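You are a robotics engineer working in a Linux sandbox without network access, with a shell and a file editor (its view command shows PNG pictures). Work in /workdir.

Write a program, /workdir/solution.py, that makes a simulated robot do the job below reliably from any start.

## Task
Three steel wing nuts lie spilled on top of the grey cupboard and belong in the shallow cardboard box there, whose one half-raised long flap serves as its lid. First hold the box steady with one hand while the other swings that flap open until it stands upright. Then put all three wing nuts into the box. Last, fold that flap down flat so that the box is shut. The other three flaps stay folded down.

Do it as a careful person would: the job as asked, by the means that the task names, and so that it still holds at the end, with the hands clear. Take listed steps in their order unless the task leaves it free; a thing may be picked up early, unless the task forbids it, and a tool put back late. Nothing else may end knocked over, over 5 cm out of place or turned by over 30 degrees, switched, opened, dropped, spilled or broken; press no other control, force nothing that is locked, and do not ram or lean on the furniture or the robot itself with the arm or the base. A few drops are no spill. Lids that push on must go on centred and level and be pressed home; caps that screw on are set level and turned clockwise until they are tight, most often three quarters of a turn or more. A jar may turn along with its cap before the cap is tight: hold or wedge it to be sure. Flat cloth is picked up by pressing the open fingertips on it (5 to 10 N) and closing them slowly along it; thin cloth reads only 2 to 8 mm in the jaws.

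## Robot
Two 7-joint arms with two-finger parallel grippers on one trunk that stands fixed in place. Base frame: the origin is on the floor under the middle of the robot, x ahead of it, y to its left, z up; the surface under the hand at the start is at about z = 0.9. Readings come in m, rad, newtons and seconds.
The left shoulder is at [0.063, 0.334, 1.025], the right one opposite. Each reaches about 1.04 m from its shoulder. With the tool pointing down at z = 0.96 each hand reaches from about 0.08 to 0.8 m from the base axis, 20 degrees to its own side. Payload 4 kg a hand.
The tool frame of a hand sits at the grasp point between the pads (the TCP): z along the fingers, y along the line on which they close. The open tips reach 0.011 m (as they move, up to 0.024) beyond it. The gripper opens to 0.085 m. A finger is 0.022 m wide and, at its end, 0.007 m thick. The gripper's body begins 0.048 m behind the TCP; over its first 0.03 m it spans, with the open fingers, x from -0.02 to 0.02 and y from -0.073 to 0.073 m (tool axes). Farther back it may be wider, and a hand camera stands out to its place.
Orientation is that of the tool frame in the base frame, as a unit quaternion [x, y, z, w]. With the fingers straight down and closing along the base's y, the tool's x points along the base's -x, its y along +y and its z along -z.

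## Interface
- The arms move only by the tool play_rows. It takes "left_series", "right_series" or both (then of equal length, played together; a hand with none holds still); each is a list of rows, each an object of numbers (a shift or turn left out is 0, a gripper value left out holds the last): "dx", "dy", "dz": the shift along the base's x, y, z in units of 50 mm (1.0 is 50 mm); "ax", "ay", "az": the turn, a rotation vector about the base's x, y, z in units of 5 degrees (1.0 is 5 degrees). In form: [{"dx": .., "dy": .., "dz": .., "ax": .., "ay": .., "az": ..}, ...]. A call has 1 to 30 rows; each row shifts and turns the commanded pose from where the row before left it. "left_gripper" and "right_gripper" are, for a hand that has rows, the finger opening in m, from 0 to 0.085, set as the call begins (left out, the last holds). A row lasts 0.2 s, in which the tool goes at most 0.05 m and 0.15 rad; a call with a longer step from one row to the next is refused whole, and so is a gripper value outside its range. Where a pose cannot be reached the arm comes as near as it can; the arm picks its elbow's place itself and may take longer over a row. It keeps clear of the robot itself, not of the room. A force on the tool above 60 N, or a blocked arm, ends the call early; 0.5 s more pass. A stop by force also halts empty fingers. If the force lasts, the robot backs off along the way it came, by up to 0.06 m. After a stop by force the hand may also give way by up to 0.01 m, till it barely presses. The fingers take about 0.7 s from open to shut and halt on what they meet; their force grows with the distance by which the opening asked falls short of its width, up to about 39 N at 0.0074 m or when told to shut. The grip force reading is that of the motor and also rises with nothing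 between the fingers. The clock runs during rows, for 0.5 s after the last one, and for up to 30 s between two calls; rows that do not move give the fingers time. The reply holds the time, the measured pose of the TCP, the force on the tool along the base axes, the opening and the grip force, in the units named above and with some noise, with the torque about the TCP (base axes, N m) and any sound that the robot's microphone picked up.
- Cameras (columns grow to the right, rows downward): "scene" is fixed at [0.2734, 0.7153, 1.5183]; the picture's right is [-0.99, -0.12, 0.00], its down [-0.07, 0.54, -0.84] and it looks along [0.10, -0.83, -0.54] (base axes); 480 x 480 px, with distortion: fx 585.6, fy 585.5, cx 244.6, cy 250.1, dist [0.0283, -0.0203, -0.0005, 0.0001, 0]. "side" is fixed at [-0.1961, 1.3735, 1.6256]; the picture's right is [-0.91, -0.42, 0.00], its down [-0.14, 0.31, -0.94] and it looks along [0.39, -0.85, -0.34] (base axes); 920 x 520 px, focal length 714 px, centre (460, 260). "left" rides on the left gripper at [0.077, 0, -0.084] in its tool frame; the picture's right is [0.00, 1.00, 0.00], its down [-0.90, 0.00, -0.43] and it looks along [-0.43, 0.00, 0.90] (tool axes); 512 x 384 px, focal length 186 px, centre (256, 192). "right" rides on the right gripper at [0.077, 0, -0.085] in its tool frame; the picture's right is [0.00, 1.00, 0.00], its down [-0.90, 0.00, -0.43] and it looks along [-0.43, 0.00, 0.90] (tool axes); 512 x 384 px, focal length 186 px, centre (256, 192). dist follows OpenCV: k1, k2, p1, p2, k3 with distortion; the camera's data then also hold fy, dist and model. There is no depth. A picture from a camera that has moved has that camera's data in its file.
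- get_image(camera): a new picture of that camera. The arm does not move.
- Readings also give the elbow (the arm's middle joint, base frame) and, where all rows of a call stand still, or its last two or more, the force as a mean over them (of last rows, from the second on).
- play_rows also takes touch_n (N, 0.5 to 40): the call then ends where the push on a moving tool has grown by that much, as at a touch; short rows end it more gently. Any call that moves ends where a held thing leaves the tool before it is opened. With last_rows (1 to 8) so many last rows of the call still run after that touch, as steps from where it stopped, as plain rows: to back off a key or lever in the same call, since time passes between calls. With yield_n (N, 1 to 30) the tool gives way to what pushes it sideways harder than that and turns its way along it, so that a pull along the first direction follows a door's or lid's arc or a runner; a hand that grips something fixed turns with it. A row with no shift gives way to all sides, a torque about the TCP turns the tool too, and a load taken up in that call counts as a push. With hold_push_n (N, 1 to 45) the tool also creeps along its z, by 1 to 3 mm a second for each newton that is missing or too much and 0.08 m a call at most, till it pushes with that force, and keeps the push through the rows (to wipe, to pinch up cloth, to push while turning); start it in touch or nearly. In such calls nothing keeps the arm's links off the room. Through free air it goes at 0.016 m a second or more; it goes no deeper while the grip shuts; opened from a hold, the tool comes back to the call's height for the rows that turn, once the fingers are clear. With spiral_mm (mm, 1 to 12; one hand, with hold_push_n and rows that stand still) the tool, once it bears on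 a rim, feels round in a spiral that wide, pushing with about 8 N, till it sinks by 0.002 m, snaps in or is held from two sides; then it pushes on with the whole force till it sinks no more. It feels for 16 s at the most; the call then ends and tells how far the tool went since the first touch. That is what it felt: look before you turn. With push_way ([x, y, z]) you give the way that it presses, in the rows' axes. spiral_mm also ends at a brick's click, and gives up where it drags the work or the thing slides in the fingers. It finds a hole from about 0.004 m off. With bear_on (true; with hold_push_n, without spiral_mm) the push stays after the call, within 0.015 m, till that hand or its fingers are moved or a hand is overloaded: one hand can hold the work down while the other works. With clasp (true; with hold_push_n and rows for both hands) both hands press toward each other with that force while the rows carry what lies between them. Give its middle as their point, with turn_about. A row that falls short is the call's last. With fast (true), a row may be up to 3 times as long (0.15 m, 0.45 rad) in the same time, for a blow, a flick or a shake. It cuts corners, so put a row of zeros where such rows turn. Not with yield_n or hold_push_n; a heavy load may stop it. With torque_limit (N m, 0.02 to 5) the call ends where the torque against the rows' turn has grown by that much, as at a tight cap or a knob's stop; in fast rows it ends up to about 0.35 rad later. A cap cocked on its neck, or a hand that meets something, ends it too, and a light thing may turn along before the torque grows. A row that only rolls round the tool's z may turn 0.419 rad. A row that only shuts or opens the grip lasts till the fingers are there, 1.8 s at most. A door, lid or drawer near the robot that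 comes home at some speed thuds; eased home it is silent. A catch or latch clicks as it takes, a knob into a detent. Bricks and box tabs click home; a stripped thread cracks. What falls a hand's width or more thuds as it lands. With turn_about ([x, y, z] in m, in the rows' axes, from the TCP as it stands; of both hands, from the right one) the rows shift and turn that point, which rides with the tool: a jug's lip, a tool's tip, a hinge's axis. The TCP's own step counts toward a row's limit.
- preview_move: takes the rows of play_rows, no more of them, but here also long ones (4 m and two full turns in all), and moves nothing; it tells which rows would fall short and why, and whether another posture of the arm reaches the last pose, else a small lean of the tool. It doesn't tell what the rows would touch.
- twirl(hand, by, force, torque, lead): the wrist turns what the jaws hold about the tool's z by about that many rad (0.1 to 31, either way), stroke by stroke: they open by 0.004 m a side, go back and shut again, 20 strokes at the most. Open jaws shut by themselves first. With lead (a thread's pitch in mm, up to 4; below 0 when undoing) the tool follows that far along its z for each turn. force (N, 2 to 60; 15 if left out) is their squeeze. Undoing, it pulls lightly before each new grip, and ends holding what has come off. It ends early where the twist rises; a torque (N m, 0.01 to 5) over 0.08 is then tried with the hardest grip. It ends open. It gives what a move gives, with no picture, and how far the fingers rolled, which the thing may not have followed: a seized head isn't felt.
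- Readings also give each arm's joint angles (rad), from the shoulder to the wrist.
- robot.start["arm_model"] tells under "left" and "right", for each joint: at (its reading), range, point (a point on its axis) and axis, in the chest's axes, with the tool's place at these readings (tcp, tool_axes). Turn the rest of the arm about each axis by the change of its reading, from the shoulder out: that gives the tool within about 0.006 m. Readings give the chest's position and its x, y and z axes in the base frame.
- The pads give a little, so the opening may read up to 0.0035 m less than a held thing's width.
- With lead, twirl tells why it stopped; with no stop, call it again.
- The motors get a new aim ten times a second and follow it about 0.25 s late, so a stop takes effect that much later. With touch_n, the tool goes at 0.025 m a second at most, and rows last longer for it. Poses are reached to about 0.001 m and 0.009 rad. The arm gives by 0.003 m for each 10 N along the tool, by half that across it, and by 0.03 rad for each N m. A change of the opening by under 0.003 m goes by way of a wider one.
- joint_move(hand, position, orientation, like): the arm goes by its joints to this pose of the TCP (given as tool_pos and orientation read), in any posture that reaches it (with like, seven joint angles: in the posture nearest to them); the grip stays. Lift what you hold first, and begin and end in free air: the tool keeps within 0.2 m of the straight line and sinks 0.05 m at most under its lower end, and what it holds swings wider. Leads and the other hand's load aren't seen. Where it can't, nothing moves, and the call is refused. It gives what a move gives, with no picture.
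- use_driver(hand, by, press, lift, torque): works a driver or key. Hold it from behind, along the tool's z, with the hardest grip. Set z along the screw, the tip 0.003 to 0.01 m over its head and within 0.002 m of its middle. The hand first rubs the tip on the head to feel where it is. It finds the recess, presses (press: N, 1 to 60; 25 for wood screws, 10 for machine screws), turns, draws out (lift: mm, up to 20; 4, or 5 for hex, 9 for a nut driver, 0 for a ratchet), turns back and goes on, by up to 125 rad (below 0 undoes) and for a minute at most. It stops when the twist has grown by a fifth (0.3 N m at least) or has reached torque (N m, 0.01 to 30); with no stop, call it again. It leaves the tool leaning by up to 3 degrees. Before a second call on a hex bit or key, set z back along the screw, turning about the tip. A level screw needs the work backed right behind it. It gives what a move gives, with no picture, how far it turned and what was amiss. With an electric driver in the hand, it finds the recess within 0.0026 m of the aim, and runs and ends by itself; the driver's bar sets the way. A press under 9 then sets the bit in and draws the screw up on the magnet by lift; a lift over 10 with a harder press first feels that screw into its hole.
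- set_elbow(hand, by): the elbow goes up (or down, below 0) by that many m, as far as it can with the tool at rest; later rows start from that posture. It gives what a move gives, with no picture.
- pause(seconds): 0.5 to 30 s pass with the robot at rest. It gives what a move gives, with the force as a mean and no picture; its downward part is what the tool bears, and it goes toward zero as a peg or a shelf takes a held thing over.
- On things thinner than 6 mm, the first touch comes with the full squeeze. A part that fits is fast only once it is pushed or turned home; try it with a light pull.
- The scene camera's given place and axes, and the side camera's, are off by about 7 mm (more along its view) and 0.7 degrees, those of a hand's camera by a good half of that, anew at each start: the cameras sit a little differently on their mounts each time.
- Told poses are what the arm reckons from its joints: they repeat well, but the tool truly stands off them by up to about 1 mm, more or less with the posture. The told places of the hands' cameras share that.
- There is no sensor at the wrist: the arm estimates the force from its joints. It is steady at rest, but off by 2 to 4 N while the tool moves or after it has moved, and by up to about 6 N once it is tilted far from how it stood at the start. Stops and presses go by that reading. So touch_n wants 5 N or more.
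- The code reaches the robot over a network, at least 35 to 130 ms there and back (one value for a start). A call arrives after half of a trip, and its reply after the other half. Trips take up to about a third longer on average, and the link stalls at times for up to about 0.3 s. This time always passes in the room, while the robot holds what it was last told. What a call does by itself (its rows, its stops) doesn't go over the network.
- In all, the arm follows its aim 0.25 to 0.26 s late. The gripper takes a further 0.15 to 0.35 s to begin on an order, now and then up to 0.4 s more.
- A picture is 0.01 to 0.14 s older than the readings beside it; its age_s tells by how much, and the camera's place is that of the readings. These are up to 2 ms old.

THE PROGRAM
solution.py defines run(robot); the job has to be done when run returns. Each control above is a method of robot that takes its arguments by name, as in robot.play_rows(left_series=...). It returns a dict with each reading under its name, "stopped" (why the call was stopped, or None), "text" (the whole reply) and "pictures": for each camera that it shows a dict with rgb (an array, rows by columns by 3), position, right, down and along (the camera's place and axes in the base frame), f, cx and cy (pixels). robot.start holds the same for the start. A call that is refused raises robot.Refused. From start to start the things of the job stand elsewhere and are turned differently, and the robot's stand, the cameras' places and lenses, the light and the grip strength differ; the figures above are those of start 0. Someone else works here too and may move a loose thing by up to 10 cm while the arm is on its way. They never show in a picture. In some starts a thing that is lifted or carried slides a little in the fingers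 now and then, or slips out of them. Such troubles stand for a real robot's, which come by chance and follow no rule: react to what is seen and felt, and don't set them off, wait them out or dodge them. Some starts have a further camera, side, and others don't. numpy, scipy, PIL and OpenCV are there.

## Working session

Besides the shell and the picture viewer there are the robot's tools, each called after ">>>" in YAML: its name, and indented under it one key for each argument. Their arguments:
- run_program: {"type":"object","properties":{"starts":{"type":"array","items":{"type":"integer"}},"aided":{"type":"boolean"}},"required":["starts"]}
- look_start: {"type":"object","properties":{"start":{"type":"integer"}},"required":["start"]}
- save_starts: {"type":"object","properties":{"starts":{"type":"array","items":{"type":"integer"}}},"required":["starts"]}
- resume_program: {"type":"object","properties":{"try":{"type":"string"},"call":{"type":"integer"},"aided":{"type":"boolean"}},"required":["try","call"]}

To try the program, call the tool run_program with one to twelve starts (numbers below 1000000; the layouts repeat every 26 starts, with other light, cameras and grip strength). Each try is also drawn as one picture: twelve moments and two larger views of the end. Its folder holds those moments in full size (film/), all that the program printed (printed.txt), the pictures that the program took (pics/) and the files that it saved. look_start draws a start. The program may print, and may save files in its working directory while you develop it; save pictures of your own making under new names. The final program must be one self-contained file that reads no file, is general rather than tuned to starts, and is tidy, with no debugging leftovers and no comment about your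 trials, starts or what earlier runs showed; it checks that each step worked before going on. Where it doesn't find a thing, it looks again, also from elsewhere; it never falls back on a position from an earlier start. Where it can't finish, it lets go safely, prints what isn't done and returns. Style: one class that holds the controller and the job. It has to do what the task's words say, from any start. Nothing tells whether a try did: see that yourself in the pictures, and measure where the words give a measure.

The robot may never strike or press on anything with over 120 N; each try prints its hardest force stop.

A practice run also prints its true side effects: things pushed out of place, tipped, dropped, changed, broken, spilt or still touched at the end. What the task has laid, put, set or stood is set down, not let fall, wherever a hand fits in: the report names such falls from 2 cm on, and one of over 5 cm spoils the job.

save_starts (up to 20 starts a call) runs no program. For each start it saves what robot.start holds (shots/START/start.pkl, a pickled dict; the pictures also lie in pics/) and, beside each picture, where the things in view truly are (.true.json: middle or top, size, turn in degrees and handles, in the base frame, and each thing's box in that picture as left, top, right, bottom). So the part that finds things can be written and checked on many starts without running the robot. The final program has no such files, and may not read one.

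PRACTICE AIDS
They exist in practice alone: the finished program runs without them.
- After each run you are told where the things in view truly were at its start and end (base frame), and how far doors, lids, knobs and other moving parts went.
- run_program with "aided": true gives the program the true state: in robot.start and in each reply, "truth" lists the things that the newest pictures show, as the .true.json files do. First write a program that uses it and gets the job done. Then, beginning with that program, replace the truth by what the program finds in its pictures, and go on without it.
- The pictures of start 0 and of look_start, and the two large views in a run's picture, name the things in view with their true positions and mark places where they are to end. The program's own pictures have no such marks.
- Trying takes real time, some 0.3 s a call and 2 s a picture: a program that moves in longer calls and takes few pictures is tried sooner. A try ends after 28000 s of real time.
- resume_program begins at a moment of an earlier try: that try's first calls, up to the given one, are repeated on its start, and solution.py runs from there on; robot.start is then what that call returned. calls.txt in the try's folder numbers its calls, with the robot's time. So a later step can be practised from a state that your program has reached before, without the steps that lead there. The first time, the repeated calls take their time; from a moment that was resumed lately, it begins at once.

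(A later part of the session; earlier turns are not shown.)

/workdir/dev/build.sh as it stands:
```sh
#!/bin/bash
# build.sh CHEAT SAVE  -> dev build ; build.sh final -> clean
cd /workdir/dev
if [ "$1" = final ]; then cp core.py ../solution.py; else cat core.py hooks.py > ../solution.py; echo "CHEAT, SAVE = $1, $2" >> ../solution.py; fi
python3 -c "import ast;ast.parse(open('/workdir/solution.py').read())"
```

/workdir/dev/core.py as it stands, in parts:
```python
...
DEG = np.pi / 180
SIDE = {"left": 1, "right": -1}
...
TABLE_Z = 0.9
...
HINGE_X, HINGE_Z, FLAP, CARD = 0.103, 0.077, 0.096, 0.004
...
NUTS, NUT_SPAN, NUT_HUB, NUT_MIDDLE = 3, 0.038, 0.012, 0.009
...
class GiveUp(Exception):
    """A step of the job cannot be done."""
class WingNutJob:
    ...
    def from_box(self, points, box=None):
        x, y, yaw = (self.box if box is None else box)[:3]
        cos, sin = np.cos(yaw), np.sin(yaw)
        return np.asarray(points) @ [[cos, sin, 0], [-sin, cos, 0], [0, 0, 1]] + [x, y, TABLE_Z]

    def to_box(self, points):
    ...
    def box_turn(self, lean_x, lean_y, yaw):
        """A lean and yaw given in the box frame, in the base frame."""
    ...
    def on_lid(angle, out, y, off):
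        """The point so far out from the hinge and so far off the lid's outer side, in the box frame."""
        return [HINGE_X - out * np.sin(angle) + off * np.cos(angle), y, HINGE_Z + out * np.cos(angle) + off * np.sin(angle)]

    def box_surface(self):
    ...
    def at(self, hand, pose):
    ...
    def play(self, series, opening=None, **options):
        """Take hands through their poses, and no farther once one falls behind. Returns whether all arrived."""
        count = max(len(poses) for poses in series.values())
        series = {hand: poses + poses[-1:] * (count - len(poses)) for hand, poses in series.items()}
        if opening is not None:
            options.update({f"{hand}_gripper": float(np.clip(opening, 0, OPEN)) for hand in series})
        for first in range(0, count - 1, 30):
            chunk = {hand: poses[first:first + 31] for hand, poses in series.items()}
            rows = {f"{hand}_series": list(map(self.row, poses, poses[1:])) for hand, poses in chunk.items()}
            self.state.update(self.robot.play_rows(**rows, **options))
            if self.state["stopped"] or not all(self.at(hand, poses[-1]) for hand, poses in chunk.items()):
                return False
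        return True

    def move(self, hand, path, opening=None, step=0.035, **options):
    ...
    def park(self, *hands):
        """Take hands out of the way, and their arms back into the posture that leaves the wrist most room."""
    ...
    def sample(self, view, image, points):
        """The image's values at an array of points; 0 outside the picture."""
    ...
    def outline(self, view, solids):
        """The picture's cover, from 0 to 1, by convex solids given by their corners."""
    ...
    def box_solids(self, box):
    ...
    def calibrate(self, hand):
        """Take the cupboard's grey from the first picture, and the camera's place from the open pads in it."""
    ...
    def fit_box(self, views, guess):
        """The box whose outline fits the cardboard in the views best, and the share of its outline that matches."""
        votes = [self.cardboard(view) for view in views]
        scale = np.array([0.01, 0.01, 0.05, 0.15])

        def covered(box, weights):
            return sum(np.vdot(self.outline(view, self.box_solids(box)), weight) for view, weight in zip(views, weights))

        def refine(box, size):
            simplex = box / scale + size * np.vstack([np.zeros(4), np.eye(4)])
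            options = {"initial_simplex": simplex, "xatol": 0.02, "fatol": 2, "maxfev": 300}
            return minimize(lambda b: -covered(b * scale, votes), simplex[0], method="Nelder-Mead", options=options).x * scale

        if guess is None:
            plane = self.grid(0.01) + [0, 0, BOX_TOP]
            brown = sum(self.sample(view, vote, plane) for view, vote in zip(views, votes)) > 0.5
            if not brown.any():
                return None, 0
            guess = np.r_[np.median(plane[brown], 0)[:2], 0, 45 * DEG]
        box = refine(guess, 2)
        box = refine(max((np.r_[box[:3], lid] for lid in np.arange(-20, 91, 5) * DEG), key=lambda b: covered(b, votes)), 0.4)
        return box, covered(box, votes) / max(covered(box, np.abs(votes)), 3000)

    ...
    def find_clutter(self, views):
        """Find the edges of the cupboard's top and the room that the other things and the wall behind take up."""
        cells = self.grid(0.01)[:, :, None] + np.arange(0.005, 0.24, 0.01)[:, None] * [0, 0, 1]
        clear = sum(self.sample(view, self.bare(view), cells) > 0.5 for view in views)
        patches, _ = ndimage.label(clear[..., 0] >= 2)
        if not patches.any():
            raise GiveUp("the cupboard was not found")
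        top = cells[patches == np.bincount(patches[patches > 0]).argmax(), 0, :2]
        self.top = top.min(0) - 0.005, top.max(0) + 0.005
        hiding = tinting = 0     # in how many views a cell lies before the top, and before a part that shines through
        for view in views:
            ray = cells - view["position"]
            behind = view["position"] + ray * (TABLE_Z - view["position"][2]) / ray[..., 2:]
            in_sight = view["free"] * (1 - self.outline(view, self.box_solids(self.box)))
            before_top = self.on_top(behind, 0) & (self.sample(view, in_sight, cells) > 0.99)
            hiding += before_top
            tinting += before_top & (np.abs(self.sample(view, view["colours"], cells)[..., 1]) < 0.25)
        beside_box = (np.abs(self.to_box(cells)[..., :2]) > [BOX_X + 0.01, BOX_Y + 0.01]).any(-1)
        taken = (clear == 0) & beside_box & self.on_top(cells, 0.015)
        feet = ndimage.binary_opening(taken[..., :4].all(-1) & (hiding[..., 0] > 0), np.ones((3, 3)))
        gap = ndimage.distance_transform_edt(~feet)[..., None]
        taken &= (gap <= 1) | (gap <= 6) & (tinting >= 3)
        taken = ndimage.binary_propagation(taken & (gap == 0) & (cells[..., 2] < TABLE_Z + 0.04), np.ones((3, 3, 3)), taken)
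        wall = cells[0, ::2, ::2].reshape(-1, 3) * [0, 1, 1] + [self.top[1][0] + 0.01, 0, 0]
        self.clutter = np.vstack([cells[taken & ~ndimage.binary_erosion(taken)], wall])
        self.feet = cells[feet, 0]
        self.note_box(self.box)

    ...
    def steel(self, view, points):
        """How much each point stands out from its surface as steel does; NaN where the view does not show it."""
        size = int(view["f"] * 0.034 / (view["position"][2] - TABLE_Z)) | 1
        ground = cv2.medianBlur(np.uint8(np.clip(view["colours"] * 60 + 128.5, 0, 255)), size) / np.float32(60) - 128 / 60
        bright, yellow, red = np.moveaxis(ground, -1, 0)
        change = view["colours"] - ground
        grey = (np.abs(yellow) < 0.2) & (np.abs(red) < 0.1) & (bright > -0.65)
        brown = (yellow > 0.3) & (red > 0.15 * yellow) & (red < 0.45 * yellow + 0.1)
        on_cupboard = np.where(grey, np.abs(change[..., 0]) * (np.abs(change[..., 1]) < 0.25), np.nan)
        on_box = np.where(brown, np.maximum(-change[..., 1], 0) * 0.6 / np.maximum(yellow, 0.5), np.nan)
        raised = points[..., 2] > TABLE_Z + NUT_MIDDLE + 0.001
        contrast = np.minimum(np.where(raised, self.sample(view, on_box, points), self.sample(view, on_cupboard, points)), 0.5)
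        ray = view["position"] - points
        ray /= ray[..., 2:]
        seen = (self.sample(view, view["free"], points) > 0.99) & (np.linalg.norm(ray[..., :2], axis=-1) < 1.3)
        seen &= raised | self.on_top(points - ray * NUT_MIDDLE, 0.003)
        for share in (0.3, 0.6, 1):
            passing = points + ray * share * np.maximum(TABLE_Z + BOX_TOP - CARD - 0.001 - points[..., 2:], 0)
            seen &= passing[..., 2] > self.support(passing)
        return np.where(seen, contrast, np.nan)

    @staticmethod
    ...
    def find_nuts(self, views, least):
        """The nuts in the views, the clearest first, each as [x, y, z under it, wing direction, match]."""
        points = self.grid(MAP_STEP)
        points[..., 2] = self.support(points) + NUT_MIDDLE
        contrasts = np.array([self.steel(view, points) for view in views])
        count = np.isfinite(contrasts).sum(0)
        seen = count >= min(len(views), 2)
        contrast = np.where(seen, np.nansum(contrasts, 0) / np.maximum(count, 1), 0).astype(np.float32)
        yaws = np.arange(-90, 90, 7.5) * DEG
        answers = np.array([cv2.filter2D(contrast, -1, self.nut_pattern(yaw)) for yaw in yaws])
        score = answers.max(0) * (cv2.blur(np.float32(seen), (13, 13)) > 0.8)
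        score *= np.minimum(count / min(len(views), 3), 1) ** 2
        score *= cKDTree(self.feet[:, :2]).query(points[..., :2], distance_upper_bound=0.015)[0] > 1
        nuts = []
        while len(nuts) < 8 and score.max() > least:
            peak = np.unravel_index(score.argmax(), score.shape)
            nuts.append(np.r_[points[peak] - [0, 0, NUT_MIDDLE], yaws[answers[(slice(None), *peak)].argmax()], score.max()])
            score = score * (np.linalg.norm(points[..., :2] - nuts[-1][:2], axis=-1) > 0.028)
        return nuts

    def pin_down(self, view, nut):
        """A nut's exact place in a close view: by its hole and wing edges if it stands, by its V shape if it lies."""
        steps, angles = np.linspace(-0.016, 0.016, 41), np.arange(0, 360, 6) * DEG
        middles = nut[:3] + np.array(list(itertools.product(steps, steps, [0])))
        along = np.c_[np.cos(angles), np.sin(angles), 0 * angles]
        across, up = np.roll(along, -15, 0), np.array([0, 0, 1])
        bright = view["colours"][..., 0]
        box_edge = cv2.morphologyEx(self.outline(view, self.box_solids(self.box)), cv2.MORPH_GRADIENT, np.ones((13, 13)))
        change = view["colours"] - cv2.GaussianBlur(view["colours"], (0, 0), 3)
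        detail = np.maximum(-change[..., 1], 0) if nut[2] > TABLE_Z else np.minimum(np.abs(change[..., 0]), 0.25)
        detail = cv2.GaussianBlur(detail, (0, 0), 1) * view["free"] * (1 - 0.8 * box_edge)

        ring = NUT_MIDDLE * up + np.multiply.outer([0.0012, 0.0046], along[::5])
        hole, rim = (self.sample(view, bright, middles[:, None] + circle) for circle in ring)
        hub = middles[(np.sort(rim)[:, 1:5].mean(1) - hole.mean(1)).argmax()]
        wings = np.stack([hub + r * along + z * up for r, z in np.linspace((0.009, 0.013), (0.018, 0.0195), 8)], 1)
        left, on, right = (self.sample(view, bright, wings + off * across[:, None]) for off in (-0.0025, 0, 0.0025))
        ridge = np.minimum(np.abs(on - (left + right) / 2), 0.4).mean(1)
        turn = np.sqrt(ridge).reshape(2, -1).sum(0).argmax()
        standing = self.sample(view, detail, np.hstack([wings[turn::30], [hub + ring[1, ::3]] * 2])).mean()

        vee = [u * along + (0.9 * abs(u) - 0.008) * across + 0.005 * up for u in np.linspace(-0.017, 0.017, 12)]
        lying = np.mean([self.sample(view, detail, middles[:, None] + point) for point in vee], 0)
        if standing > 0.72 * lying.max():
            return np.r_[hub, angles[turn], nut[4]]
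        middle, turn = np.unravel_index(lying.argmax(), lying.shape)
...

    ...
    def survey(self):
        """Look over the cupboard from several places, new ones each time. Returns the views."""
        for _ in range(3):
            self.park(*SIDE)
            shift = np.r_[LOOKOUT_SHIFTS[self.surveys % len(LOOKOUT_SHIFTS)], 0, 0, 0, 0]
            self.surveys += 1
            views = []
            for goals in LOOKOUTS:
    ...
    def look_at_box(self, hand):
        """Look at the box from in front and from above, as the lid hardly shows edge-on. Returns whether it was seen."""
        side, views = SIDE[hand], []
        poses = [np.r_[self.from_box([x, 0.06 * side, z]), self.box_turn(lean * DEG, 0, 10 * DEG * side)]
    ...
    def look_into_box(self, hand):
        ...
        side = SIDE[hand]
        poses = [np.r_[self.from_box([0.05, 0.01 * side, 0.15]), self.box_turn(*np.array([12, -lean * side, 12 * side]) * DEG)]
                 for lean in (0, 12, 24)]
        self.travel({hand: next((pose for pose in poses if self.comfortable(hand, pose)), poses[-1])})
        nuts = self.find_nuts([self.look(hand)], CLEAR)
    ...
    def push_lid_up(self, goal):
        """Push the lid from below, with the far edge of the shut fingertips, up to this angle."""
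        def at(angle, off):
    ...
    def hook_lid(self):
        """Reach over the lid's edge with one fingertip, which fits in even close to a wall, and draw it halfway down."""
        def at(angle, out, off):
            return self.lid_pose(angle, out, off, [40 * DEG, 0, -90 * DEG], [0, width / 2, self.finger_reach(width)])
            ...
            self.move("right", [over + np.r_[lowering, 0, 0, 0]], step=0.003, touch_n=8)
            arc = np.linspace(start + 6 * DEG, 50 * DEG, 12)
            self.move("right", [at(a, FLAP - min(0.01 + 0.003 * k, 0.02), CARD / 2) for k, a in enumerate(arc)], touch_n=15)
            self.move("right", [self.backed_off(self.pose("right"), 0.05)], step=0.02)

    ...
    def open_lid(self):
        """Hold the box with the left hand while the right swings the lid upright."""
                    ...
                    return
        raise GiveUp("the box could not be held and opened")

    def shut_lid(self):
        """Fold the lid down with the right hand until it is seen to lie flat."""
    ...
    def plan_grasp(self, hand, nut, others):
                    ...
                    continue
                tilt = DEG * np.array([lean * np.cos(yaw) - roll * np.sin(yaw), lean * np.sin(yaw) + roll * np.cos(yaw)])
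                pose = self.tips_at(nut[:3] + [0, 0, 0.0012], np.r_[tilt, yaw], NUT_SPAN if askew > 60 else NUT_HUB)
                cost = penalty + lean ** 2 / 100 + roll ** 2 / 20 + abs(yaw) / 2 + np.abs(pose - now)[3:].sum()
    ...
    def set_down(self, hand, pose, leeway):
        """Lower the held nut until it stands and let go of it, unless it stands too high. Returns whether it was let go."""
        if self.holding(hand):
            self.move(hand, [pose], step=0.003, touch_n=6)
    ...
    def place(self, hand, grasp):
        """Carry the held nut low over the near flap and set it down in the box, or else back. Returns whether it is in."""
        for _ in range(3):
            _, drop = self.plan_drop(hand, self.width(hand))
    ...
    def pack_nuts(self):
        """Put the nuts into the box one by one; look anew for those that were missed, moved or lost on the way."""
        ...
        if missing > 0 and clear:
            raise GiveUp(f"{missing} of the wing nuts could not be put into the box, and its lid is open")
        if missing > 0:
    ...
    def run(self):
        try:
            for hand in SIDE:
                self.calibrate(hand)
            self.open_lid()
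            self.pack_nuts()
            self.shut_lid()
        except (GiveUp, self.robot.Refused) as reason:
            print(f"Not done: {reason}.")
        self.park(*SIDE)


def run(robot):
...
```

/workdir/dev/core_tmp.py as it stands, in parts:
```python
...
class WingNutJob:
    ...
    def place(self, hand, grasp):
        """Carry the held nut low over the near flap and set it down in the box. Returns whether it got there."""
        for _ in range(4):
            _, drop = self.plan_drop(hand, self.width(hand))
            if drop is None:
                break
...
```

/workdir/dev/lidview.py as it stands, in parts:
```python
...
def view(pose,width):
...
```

```bash
cd /workdir; for s in 20 18 16 24; do echo == $s; grep -E "play left 6 (None|0.029) None \[ 0\.[45]..  +-?0\.0..  +0\.9|HELD|HOLD|held thing|box " runs/016_start$s/log.txt | sed 's/J \[[^]]*\]//' | cut -c1-200; done
```

```text
== 20
  14.7 box 7 [ 0.613 -0.101  0.047 43.352] match 0.99 true ([0.609, -0.1], 0.0, [45.0]) 0.4s
  20.9 box 1 [ 0.612 -0.1   -0.019 44.832] match 0.99 true ([0.609, -0.1], 0.0, [45.0]) 0.0s
  27.1   play left 6 None None [ 0.505  0.009  0.98  40.894 -0.011 90.432] w 0.0416 F [-3.4, 1.8, 11.9]  E1.41 
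  29.6   play left 6 0.029 None [ 0.503  0.008  0.985 40.562 -0.497 90.   ] w 0.0314 F [-5.5, 0.7, 12.4]  E1.41 
  29.6 HOLD [-5.5, 0.7, 12.4] 0.0314
  29.6 HOLD [-5.5, 0.7, 12.4] 0.0314
  29.6 HELD 0.0 True
  31.2 HOLD [-4.9, 0.3, 12.2] 0.0314
  35.5 box 1 [ 0.614 -0.101 -0.309 44.309] match 0.99 true ([0.611, -0.1], 0.0, [45.0]) 0.0s
  41.6   play left 6 None None [ 0.507  0.008  0.981 41.074  0.062 90.173] w 0.0413 F [-3.4, 2.5, 10.8]  E1.41 
  43.6   play left 6 0.029 None [ 0.507  0.007  0.986 41.662 -0.083 90.   ] w 0.0288 F [-1.0, -1.2, 1.3]  E1.41 stopped in row 5 (left hand): the held thing left the tool
  45.1   play left 6 None None [ 0.507  0.006  0.985 42.46  -0.203 90.348] w 0.0301 F [-3.7, 1.5, 11.9]  E1.41 
  45.1 HOLD [-3.7, 1.5, 11.9] 0.0301
  45.1 HELD 0.003 True
  47.5 HOLD [-2.8, 0.6, 11.8] 0.0301
  52.4 box 1 [ 0.62  -0.102  0.017 46.46 ] match 0.99 true ([0.616, -0.102], 0.0, [44.9]) 0.0s
  58.6   play left 6 None None [ 0.502  0.009  0.98  41.225  0.187 90.519] w 0.0416 F [-3.4, 2.2, 11.4]  E1.41 
  60.5   play left 6 0.029 None [ 0.504  0.009  0.985 41.405  0.116 90.78 ] w 0.0314 F [3.3, -0.5, 12.4]  E1.41 
  60.5 HOLD [3.3, -0.5, 12.4] 0.0314
  60.5 HOLD [3.3, -0.5, 12.4] 0.0314
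  60.5 HELD -0.003 True
  62.6 HOLD [1.1, 0.2, 12.4] 0.0314
  76.6 box 7 [ 0.62  -0.104 -0.067 43.325] match 0.99 true ([0.616, -0.102], 0.0, [44.9]) 0.4s
  84.2 box 1 [ 0.62  -0.103 -0.239 43.865] match 0.99 true ([0.616, -0.102], 0.0, [44.9]) 0.0s
  91.3   play left 6 None None [ 0.512  0.006  0.98  41.15  -0.124 90.346] w 0.0416 F [-2.0, 2.1, 12.7]  E1.41 
  93.3   play left 6 0.029 None [ 0.511  0.005  0.985 40.79  -0.352 90.173] w 0.0314 F [-4.0, 0.5, 12.7]  E1.41 
  93.3 HOLD [-4.0, 0.5, 12.7] 0.0314
  93.3 HOLD [-4.0, 0.5, 12.7] 0.0314
  95.5 HOLD [-3.4, -0.1, 12.3] 0.0314
 107.6 box 2 [ 0.62  -0.103 -0.228 -2.311] match 0.99 true ([0.619, -0.103], 0.0, [-1.1]) 0.1s
== 18
  18.9 box 7 [ 0.559 -0.109 -0.103 44.994] match 0.98 true ([0.56, -0.108], 0.0, [45.0]) 0.3s
  26.2 box 1 [ 0.562 -0.112  0.119 46.492] match 0.99 true ([0.56, -0.108], 0.0, [45.0]) 0.0s
  33.2   play left 6 None None [ 0.451  0.001  0.981 40.714 -0.104 90.173] w 0.0409 F [-1.8, 5.3, 11.3]  E1.42 
  35.2   play left 6 0.029 None [ 0.452  0.001  0.985 40.79  -0.021 90.173] w 0.0308 F [1.7, 4.1, 12.4]  E1.42 
  35.2 HOLD [1.7, 4.1, 12.4] 0.0308
  35.2 HOLD [1.7, 4.1, 12.4] 0.0308
  35.2 HELD 0.0 True
  36.9 HOLD [2.2, 4.0, 12.0] 0.0308
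  41.7 box 1 [ 0.562 -0.111  0.325 46.142] match 0.99 true ([0.56, -0.108], 0.0, [45.0]) 0.0s
  47.8   play left 6 None None [ 0.454  0.001  0.981 41.074 -0.104 90.173] w 0.0409 F [-2.8, 3.4, 11.9]  E1.42 
  50.5   play left 6 0.029 None [ 0.454  0.     0.986 41.15  -0.248 90.   ] w 0.0325 F [0.3, 2.7, 1.0]  E1.42 stopped in row 5 (left hand): the held thing left the tool
  52.1 HOLD [-1.3, 4.0, 12.0] 0.0304
  52.1 HELD 0.003 True
  53.9 HOLD [-1.2, 4.2, 11.9] 0.0304
  58.4 box 1 [ 0.565 -0.113 -0.05  46.344] match 0.99 true ([0.563, -0.109], 0.0, [44.9]) 0.0s
  64.6   play left 6 None None [ 0.448  0.001  0.98  40.969 -0.445 89.914] w 0.0413 F [-2.0, 3.0, 12.4]  E1.42 
  66.5   play left 6 0.029 None [ 0.451  0.001  0.985 41.074 -0.269 90.173] w 0.0308 F [4.6, 2.0, 11.7]  E1.42 
  66.5 HOLD [4.6, 2.0, 11.7] 0.0308
  66.5 HOLD [4.6, 2.0, 11.7] 0.0308
  66.5 HELD -0.003 True
  68.1 HOLD [4.0, 2.3, 11.7] 0.0308
  85.3 box 7 [ 0.561 -0.11  -0.005 45.018] match 0.98 true ([0.562, -0.109], 0.0, [44.9]) 0.3s
  92.4 box 1 [ 0.564 -0.113  0.011 46.203] match 0.99 true ([0.562, -0.109], 0.0, [44.9]) 0.0s
 101.5 HOLD [0.3, 3.1, 11.3] 0.0315
 101.5 HOLD [0.3, 3.1, 11.3] 0.0315
 104.4 HOLD [0.5, 2.6, 11.5] 0.0315
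 115.7 box 2 [ 0.561 -0.11  -0.082 -0.572] match 0.99 true ([0.562, -0.109], 0.0, [0.1]) 0.1s
== 16
  15.6 box 7 [ 0.549 -0.1    0.578 45.75 ] match 0.97 true ([0.548, -0.1], 0.0, [45.0]) 0.4s
  22.5 box 1 [ 0.548 -0.098  0.11  47.058] match 0.98 true ([0.548, -0.1], 0.0, [45.0]) 0.0s
  28.8   play left 6 None None [ 0.44   0.009  0.981 40.817  0.237 90.432] w 0.0416 F [-1.7, 1.2, 11.2]  E1.42 
  30.8   play left 6 0.029 None [ 0.44   0.009  0.985 41.073  0.186 90.519] w 0.0313 F [0.5, 0.6, 12.1]  E1.42 
  30.8 HOLD [0.5, 0.6, 12.1] 0.0313
  30.8 HOLD [0.5, 0.6, 12.1] 0.0313
  30.8 HELD 0.0 True
  32.4 HOLD [0.4, 1.3, 11.9] 0.0308
  37.6 box 1 [ 0.548 -0.097  0.202 47.057] match 0.98 true ([0.548, -0.1], 0.0, [45.0]) 0.0s
  43.8   play left 6 None None [ 0.443  0.008  0.98  41.074  0.083 90.692] w 0.0416 F [-2.6, 3.0, 12.1]  E1.42 
  45.8   play left 6 0.029 None [ 0.442  0.007  0.985 40.791 -0.229 90.519] w 0.0315 F [-1.7, 2.1, 11.4]  E1.42 
  45.8 HOLD [-1.7, 2.1, 11.4] 0.0315
  45.8 HOLD [-1.7, 2.1, 11.4] 0.0315
  45.8 HELD 0.003 True
  47.5 HOLD [-1.9, 2.0, 12.1] 0.0313
  51.8 box 1 [ 0.55  -0.098  0.584 45.   ] match 0.98 true ([0.551, -0.1], 0.0, [44.9]) 0.0s
  58.0   play left 6 None None [ 0.436  0.009  0.981 40.816  0.36  90.778] w 0.0407 F [-1.8, 3.0, 12.1]  E1.42 
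  60.0   play left 6 0.029 None [ 0.439  0.009  0.985 40.968  0.257 90.951] w 0.0304 F [4.3, 0.6, 11.2]  E1.42 
  60.0 HOLD [4.3, 0.6, 11.2] 0.0304
  60.0 HOLD [4.3, 0.6, 11.2] 0.0304
  60.0 HELD -0.003 True
  61.7 HOLD [2.6, 2.2, 12.6] 0.0304
  77.0 box 7 [ 0.55  -0.101  0.981 46.37 ] match 0.97 true ([0.55, -0.1], 1.0, [44.9]) 0.3s
  84.0 box 1 [ 0.549 -0.098  0.793 46.625] match 0.98 true ([0.55, -0.1], 1.0, [44.9]) 0.0s
  90.3   play left 6 None None [ 0.441  0.007  0.981 40.812  0.545 91.297] w 0.0407 F [-1.8, 2.8, 11.5]  E1.42 
  92.8   play left 6 0.029 None [ 0.441  0.007  0.985 40.89   0.401 91.124] w 0.0308 F [-0.6, 1.5, 11.5]  E1.42 
  92.8 HOLD [-0.6, 1.5, 11.5] 0.0308
  92.8 HOLD [-0.6, 1.5, 11.5] 0.0308
  94.9 HOLD [-0.9, 1.4, 11.7] 0.0308
 105.1 box 2 [ 0.549 -0.1    0.694 -0.53 ] match 0.99 true ([0.55, -0.101], 1.0, [-1.4]) 0.1s
== 24
  12.3 box 7 [ 0.56  -0.086  0.39  45.   ] match 0.98 true ([0.56, -0.084], 0.0, [45.0]) 0.4s
  20.2 box 1 [ 0.563 -0.087  0.736 46.24 ] match 0.99 true ([0.56, -0.084], 0.0, [45.0]) 0.0s
  26.9   play left 6 None None [ 0.451  0.022  0.98  40.661  0.482 91.124] w 0.042 F [-2.3, 2.5, 10.5]  E1.42 
  29.1   play left 6 0.029 None [ 0.452  0.022  0.985 41.147  0.394 90.865] w 0.0312 F [-0.7, 1.4, 12.1]  E1.43 
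  29.1 HOLD [-0.7, 1.4, 12.1] 0.0312
  29.1 HOLD [-0.7, 1.4, 12.1] 0.0312
  29.1 HELD 0.0 True
  30.6 HOLD [1.2, 2.4, 11.8] 0.0312
  34.8 box 1 [ 0.563 -0.087  0.715 46.203] match 0.99 true ([0.56, -0.084], 0.0, [45.0]) 0.0s
  40.6   play left 6 None None [ 0.454  0.024  0.981 40.965  0.485 91.124] w 0.0416 F [-2.8, 2.9, 10.7]  E1.42 
  43.2   play left 6 0.029 None [ 0.453  0.023  0.985 40.637  0.267 90.519] w 0.0324 F [-1.6, 2.2, 12.7]  E1.43 
  43.2 HOLD [-1.6, 2.2, 12.7] 0.0324
  43.2 HOLD [-1.6, 2.2, 12.7] 0.0324
  43.2 HELD 0.003 True
  44.9 HOLD [-1.7, 2.0, 12.8] 0.0324
  49.8 box 1 [ 0.564 -0.087  0.721 46.441] match 1.00 true ([0.561, -0.084], 0.0, [44.9]) 0.0s
  55.6   play left 6 None None [ 0.448  0.023  0.981 40.894  0.093 90.259] w 0.0416 F [-2.5, 2.8, 13.0]  E1.43 
  57.6   play left 6 0.029 None [ 0.451  0.023  0.985 40.969  0.134 90.605] w 0.0312 F [3.0, 0.7, 12.2]  E1.43 
  57.6 HOLD [3.0, 0.7, 12.2] 0.0312
  57.6 HOLD [3.0, 0.7, 12.2] 0.0312
  57.6 HELD -0.003 True
  59.1 HOLD [2.0, 0.2, 12.9] 0.0312
  76.1 box 7 [ 0.559 -0.086  0.507 44.705] match 0.98 true ([0.559, -0.084], 0.0, [44.9]) 0.3s
  82.8 box 1 [ 0.562 -0.086  1.064 46.257] match 0.99 true ([0.559, -0.084], 0.0, [44.9]) 0.0s
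  88.9   play left 6 None None [ 0.45   0.024  0.98  41.073  0.248 90.692] w 0.042 F [-2.8, 1.8, 12.6]  E1.42 
  90.8   play left 6 0.029 None [ 0.451  0.023  0.985 41.225  0.187 90.519] w 0.03 F [0.4, 0.6, 1.3]  E1.42 stopped in row 4 (left hand): the held thing left the tool
  92.3   play left 6 None None [ 0.451  0.023  0.985 42.098  0.089 90.694] w 0.0304 F [-1.1, 2.1, 13.4]  E1.42 
  92.3 HOLD [-1.1, 2.1, 13.4] 0.0304
  94.4 HOLD [-1.2, 1.9, 11.6] 0.0304
 105.9 box 2 [ 0.56  -0.083  0.288 -0.003] match 0.99 true ([0.56, -0.084], 0.0, [-0.9]) 0.1s
```

```bash
cd /workdir/dev; grep -n "bear_down" core.py; awk 'length>120{print FILENAME": "FNR": "length}' core.py; python3 -m pyflakes core.py 2>&1 | head; python3 - <<'E'
import re
s=open('core.py').read()
for n in set(re.findall(r'\b[A-Z][A-Z_]{2,}\b',s))|set(re.findall(r'def (\w+)',s))|set(re.findall(r'self\.(\w+) =',s)):
    if len(re.findall(r'\b'+n+r'\b',s))<2: print('once',n)
E
```

```text
599:            self.bear_down()
600:            self.bear_down(width - 0.011)
602:                self.bear_down()
608:    def bear_down(self, opening=None):
core.py: 133: 124
core.py: 368: 121
core.py: 373: 126
core.py: 382: 125
core.py: 438: 124
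core.py: 460: 122
core.py: 468: 127
core.py: 504: 124
core.py: 515: 121
core.py: 555: 121
core.py: 575: 127
core.py: 629: 121
core.py: 641: 124
core.py: 712: 121
core.py: 809: 124
core.py: 819: 123
python3.13: No module named pyflakes
once MORPH_CROSS
once LINE_AA
once __init__
once INTER_LINEAR
once MORPH_GRADIENT
```

```bash
cd /workdir/dev; cp core.py core_before_tidy.py; python3 - <<'E'
s=open('core.py').read()
def rep(a,b):
    global s
    assert s.count(a)==1,(s.count(a),a)
    s=s.replace(a,b)

rep('''        return [HINGE_X - out * np.sin(angle) + off * np.cos(angle), y, HINGE_Z + out * np.cos(angle) + off * np.sin(angle)]
''','''        cos, sin = np.cos(angle), np.sin(angle)
        return [HINGE_X - out * sin + off * cos, y, HINGE_Z + out * cos + off * sin]
''')
rep('''            return sum(np.vdot(self.outline(view, self.box_solids(box)), weight) for view, weight in zip(views, weights))
''','''            solids = self.box_solids(box)
            return sum(np.vdot(self.outline(view, solids), weight) for view, weight in zip(views, weights))
''')
rep('''            return minimize(lambda b: -covered(b * scale, votes), simplex[0], method="Nelder-Mead", options=options).x * scale
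''','''            fit = minimize(lambda b: -covered(b * scale, votes), simplex[0], method="Nelder-Mead", options=options)
            return fit.x * scale
''')
rep('''        box = refine(max((np.r_[box[:3], lid] for lid in np.arange(-20, 91, 5) * DEG), key=lambda b: covered(b, votes)), 0.4)
''','''        lids = [np.r_[box[:3], angle] for angle in np.arange(-20, 91, 5) * DEG]
        box = refine(max(lids, key=lambda b: covered(b, votes)), 0.4)
''')
rep('''        taken = ndimage.binary_propagation(taken & (gap == 0) & (cells[..., 2] < TABLE_Z + 0.04), np.ones((3, 3, 3)), taken)
''','''        roots = taken & (gap == 0) & (cells[..., 2] < TABLE_Z + 0.04)
        taken = ndimage.binary_propagation(roots, np.ones((3, 3, 3)), taken)
''')
rep('''        ground = cv2.medianBlur(np.uint8(np.clip(view["colours"] * 60 + 128.5, 0, 255)), size) / np.float32(60) - 128 / 60
''','''        levels = np.uint8(np.clip(view["colours"] * 60 + 128.5, 0, 255))
        ground = cv2.medianBlur(levels, size) / np.float32(60) - 128 / 60
''')
rep('''        contrast = np.minimum(np.where(raised, self.sample(view, on_box, points), self.sample(view, on_cupboard, points)), 0.5)
''','''        contrast = np.where(raised, self.sample(view, on_box, points), self.sample(view, on_cupboard, points))
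''')
rep('''        return np.where(seen, contrast, np.nan)
''','''        return np.where(seen, np.minimum(contrast, 0.5), np.nan)
''')
rep('''            nuts.append(np.r_[points[peak] - [0, 0, NUT_MIDDLE], yaws[answers[(slice(None), *peak)].argmax()], score.max()])
''','''            yaw = yaws[answers[(slice(None), *peak)].argmax()]
            nuts.append(np.r_[points[peak] - [0, 0, NUT_MIDDLE], yaw, score.max()])
''')
rep('''        box_edge = cv2.morphologyEx(self.outline(view, self.box_solids(self.box)), cv2.MORPH_GRADIENT, np.ones((13, 13)))
''','''        box = self.outline(view, self.box_solids(self.box))
        box_edge = cv2.morphologyEx(box, cv2.MORPH_GRADIENT, np.ones((13, 13)))
''')
rep('''        """Look at the box from in front and from above, as the lid hardly shows edge-on. Returns whether it was seen."""
''','''        """Look at the box from in front and above, as the lid hardly shows edge-on. Returns whether it was seen."""
''')
rep('''        poses = [np.r_[self.from_box([0.05, 0.01 * side, 0.15]), self.box_turn(*np.array([12, -lean * side, 12 * side]) * DEG)]
                 for lean in (0, 12, 24)]
''','''        above = self.from_box([0.05, 0.01 * side, 0.15])
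        poses = [np.r_[above, self.box_turn(12 * DEG, -lean * DEG * side, 12 * DEG * side)] for lean in (0, 12, 24)]
''')
rep('''        """Reach over the lid's edge with one fingertip, which fits in even close to a wall, and draw it halfway down."""
''','''        """Reach over the lid's edge with one fingertip, which fits in close to a wall, and draw it halfway down."""
''')
rep('''            arc = np.linspace(start + 6 * DEG, 50 * DEG, 12)
            self.move("right", [at(a, FLAP - min(0.01 + 0.003 * k, 0.02), CARD / 2) for k, a in enumerate(arc)], touch_n=15)
''','''            arc = [at(angle, FLAP - min(0.01 + 0.003 * k, 0.02), CARD / 2)
                   for k, angle in enumerate(np.linspace(start + 6 * DEG, 50 * DEG, 12))]
            self.move("right", arc, touch_n=15)
''')
rep('''                tilt = DEG * np.array([lean * np.cos(yaw) - roll * np.sin(yaw), lean * np.sin(yaw) + roll * np.cos(yaw)])
''','''                cos, sin = np.cos(yaw), np.sin(yaw)
                tilt = DEG * np.array([lean * cos - roll * sin, lean * sin + roll * cos])
''')
rep('''        """Lower the held nut until it stands and let go of it, unless it stands too high. Returns whether it was let go."""
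''','''        """Lower the held nut until it stands, and let go unless that is too high. Returns whether it was let go."""
''')
rep('''        """Carry the held nut low over the near flap and set it down in the box, or else back. Returns whether it is in."""
''','''        """Carry the nut low over the near flap and set it down in the box, or else back. Returns whether it is in."""
''')
rep('''            self.state.update(self.robot.play_rows(**rows, **options))
''','''            try:
                self.state.update(self.robot.play_rows(**rows, **options))
            except self.robot.Refused:
                return False
''')
rep('''        for _ in range(3):
            self.push_lid_up(goal)
''','''        for _ in range(4):
            self.push_lid_up(goal)
''')
rep('''GiveUp("the box could not be held and opened")''','''GiveUp("the box could not be held, or its lid does not stay upright")''')
rep('''could not be put into the box, and its lid is open")''','''could not be picked up and set down in the box")''')
rep('''        try:
            for hand in SIDE:
                self.calibrate(hand)
            self.open_lid()
            self.pack_nuts()
            self.shut_lid()
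        except (GiveUp, self.robot.Refused) as reason:
            print(f"Not done: {reason}.")
        self.park(*SIDE)
''','''        """Do the steps in their order. Each ends with empty hands, also where it has to give up."""
        for hand in SIDE:
            self.calibrate(hand)
        to_do = {"opening the box": self.open_lid, "putting the wing nuts in": self.pack_nuts,
                 "shutting the box": self.shut_lid}
        try:
            for name, step in list(to_do.items()):
                step()
                del to_do[name]
        except GiveUp as reason:
            print(f"Not done: {', '.join(to_do)} ({reason}).")
        self.park(*SIDE)
''')
open('core.py','w').write(s)
E
awk 'length>120{print FILENAME": "FNR": "length}' core.py; ./build.sh final; cd ..; python3 -c "import solution"; cmp dev/core.py solution.py && echo same
```

```text
same
```

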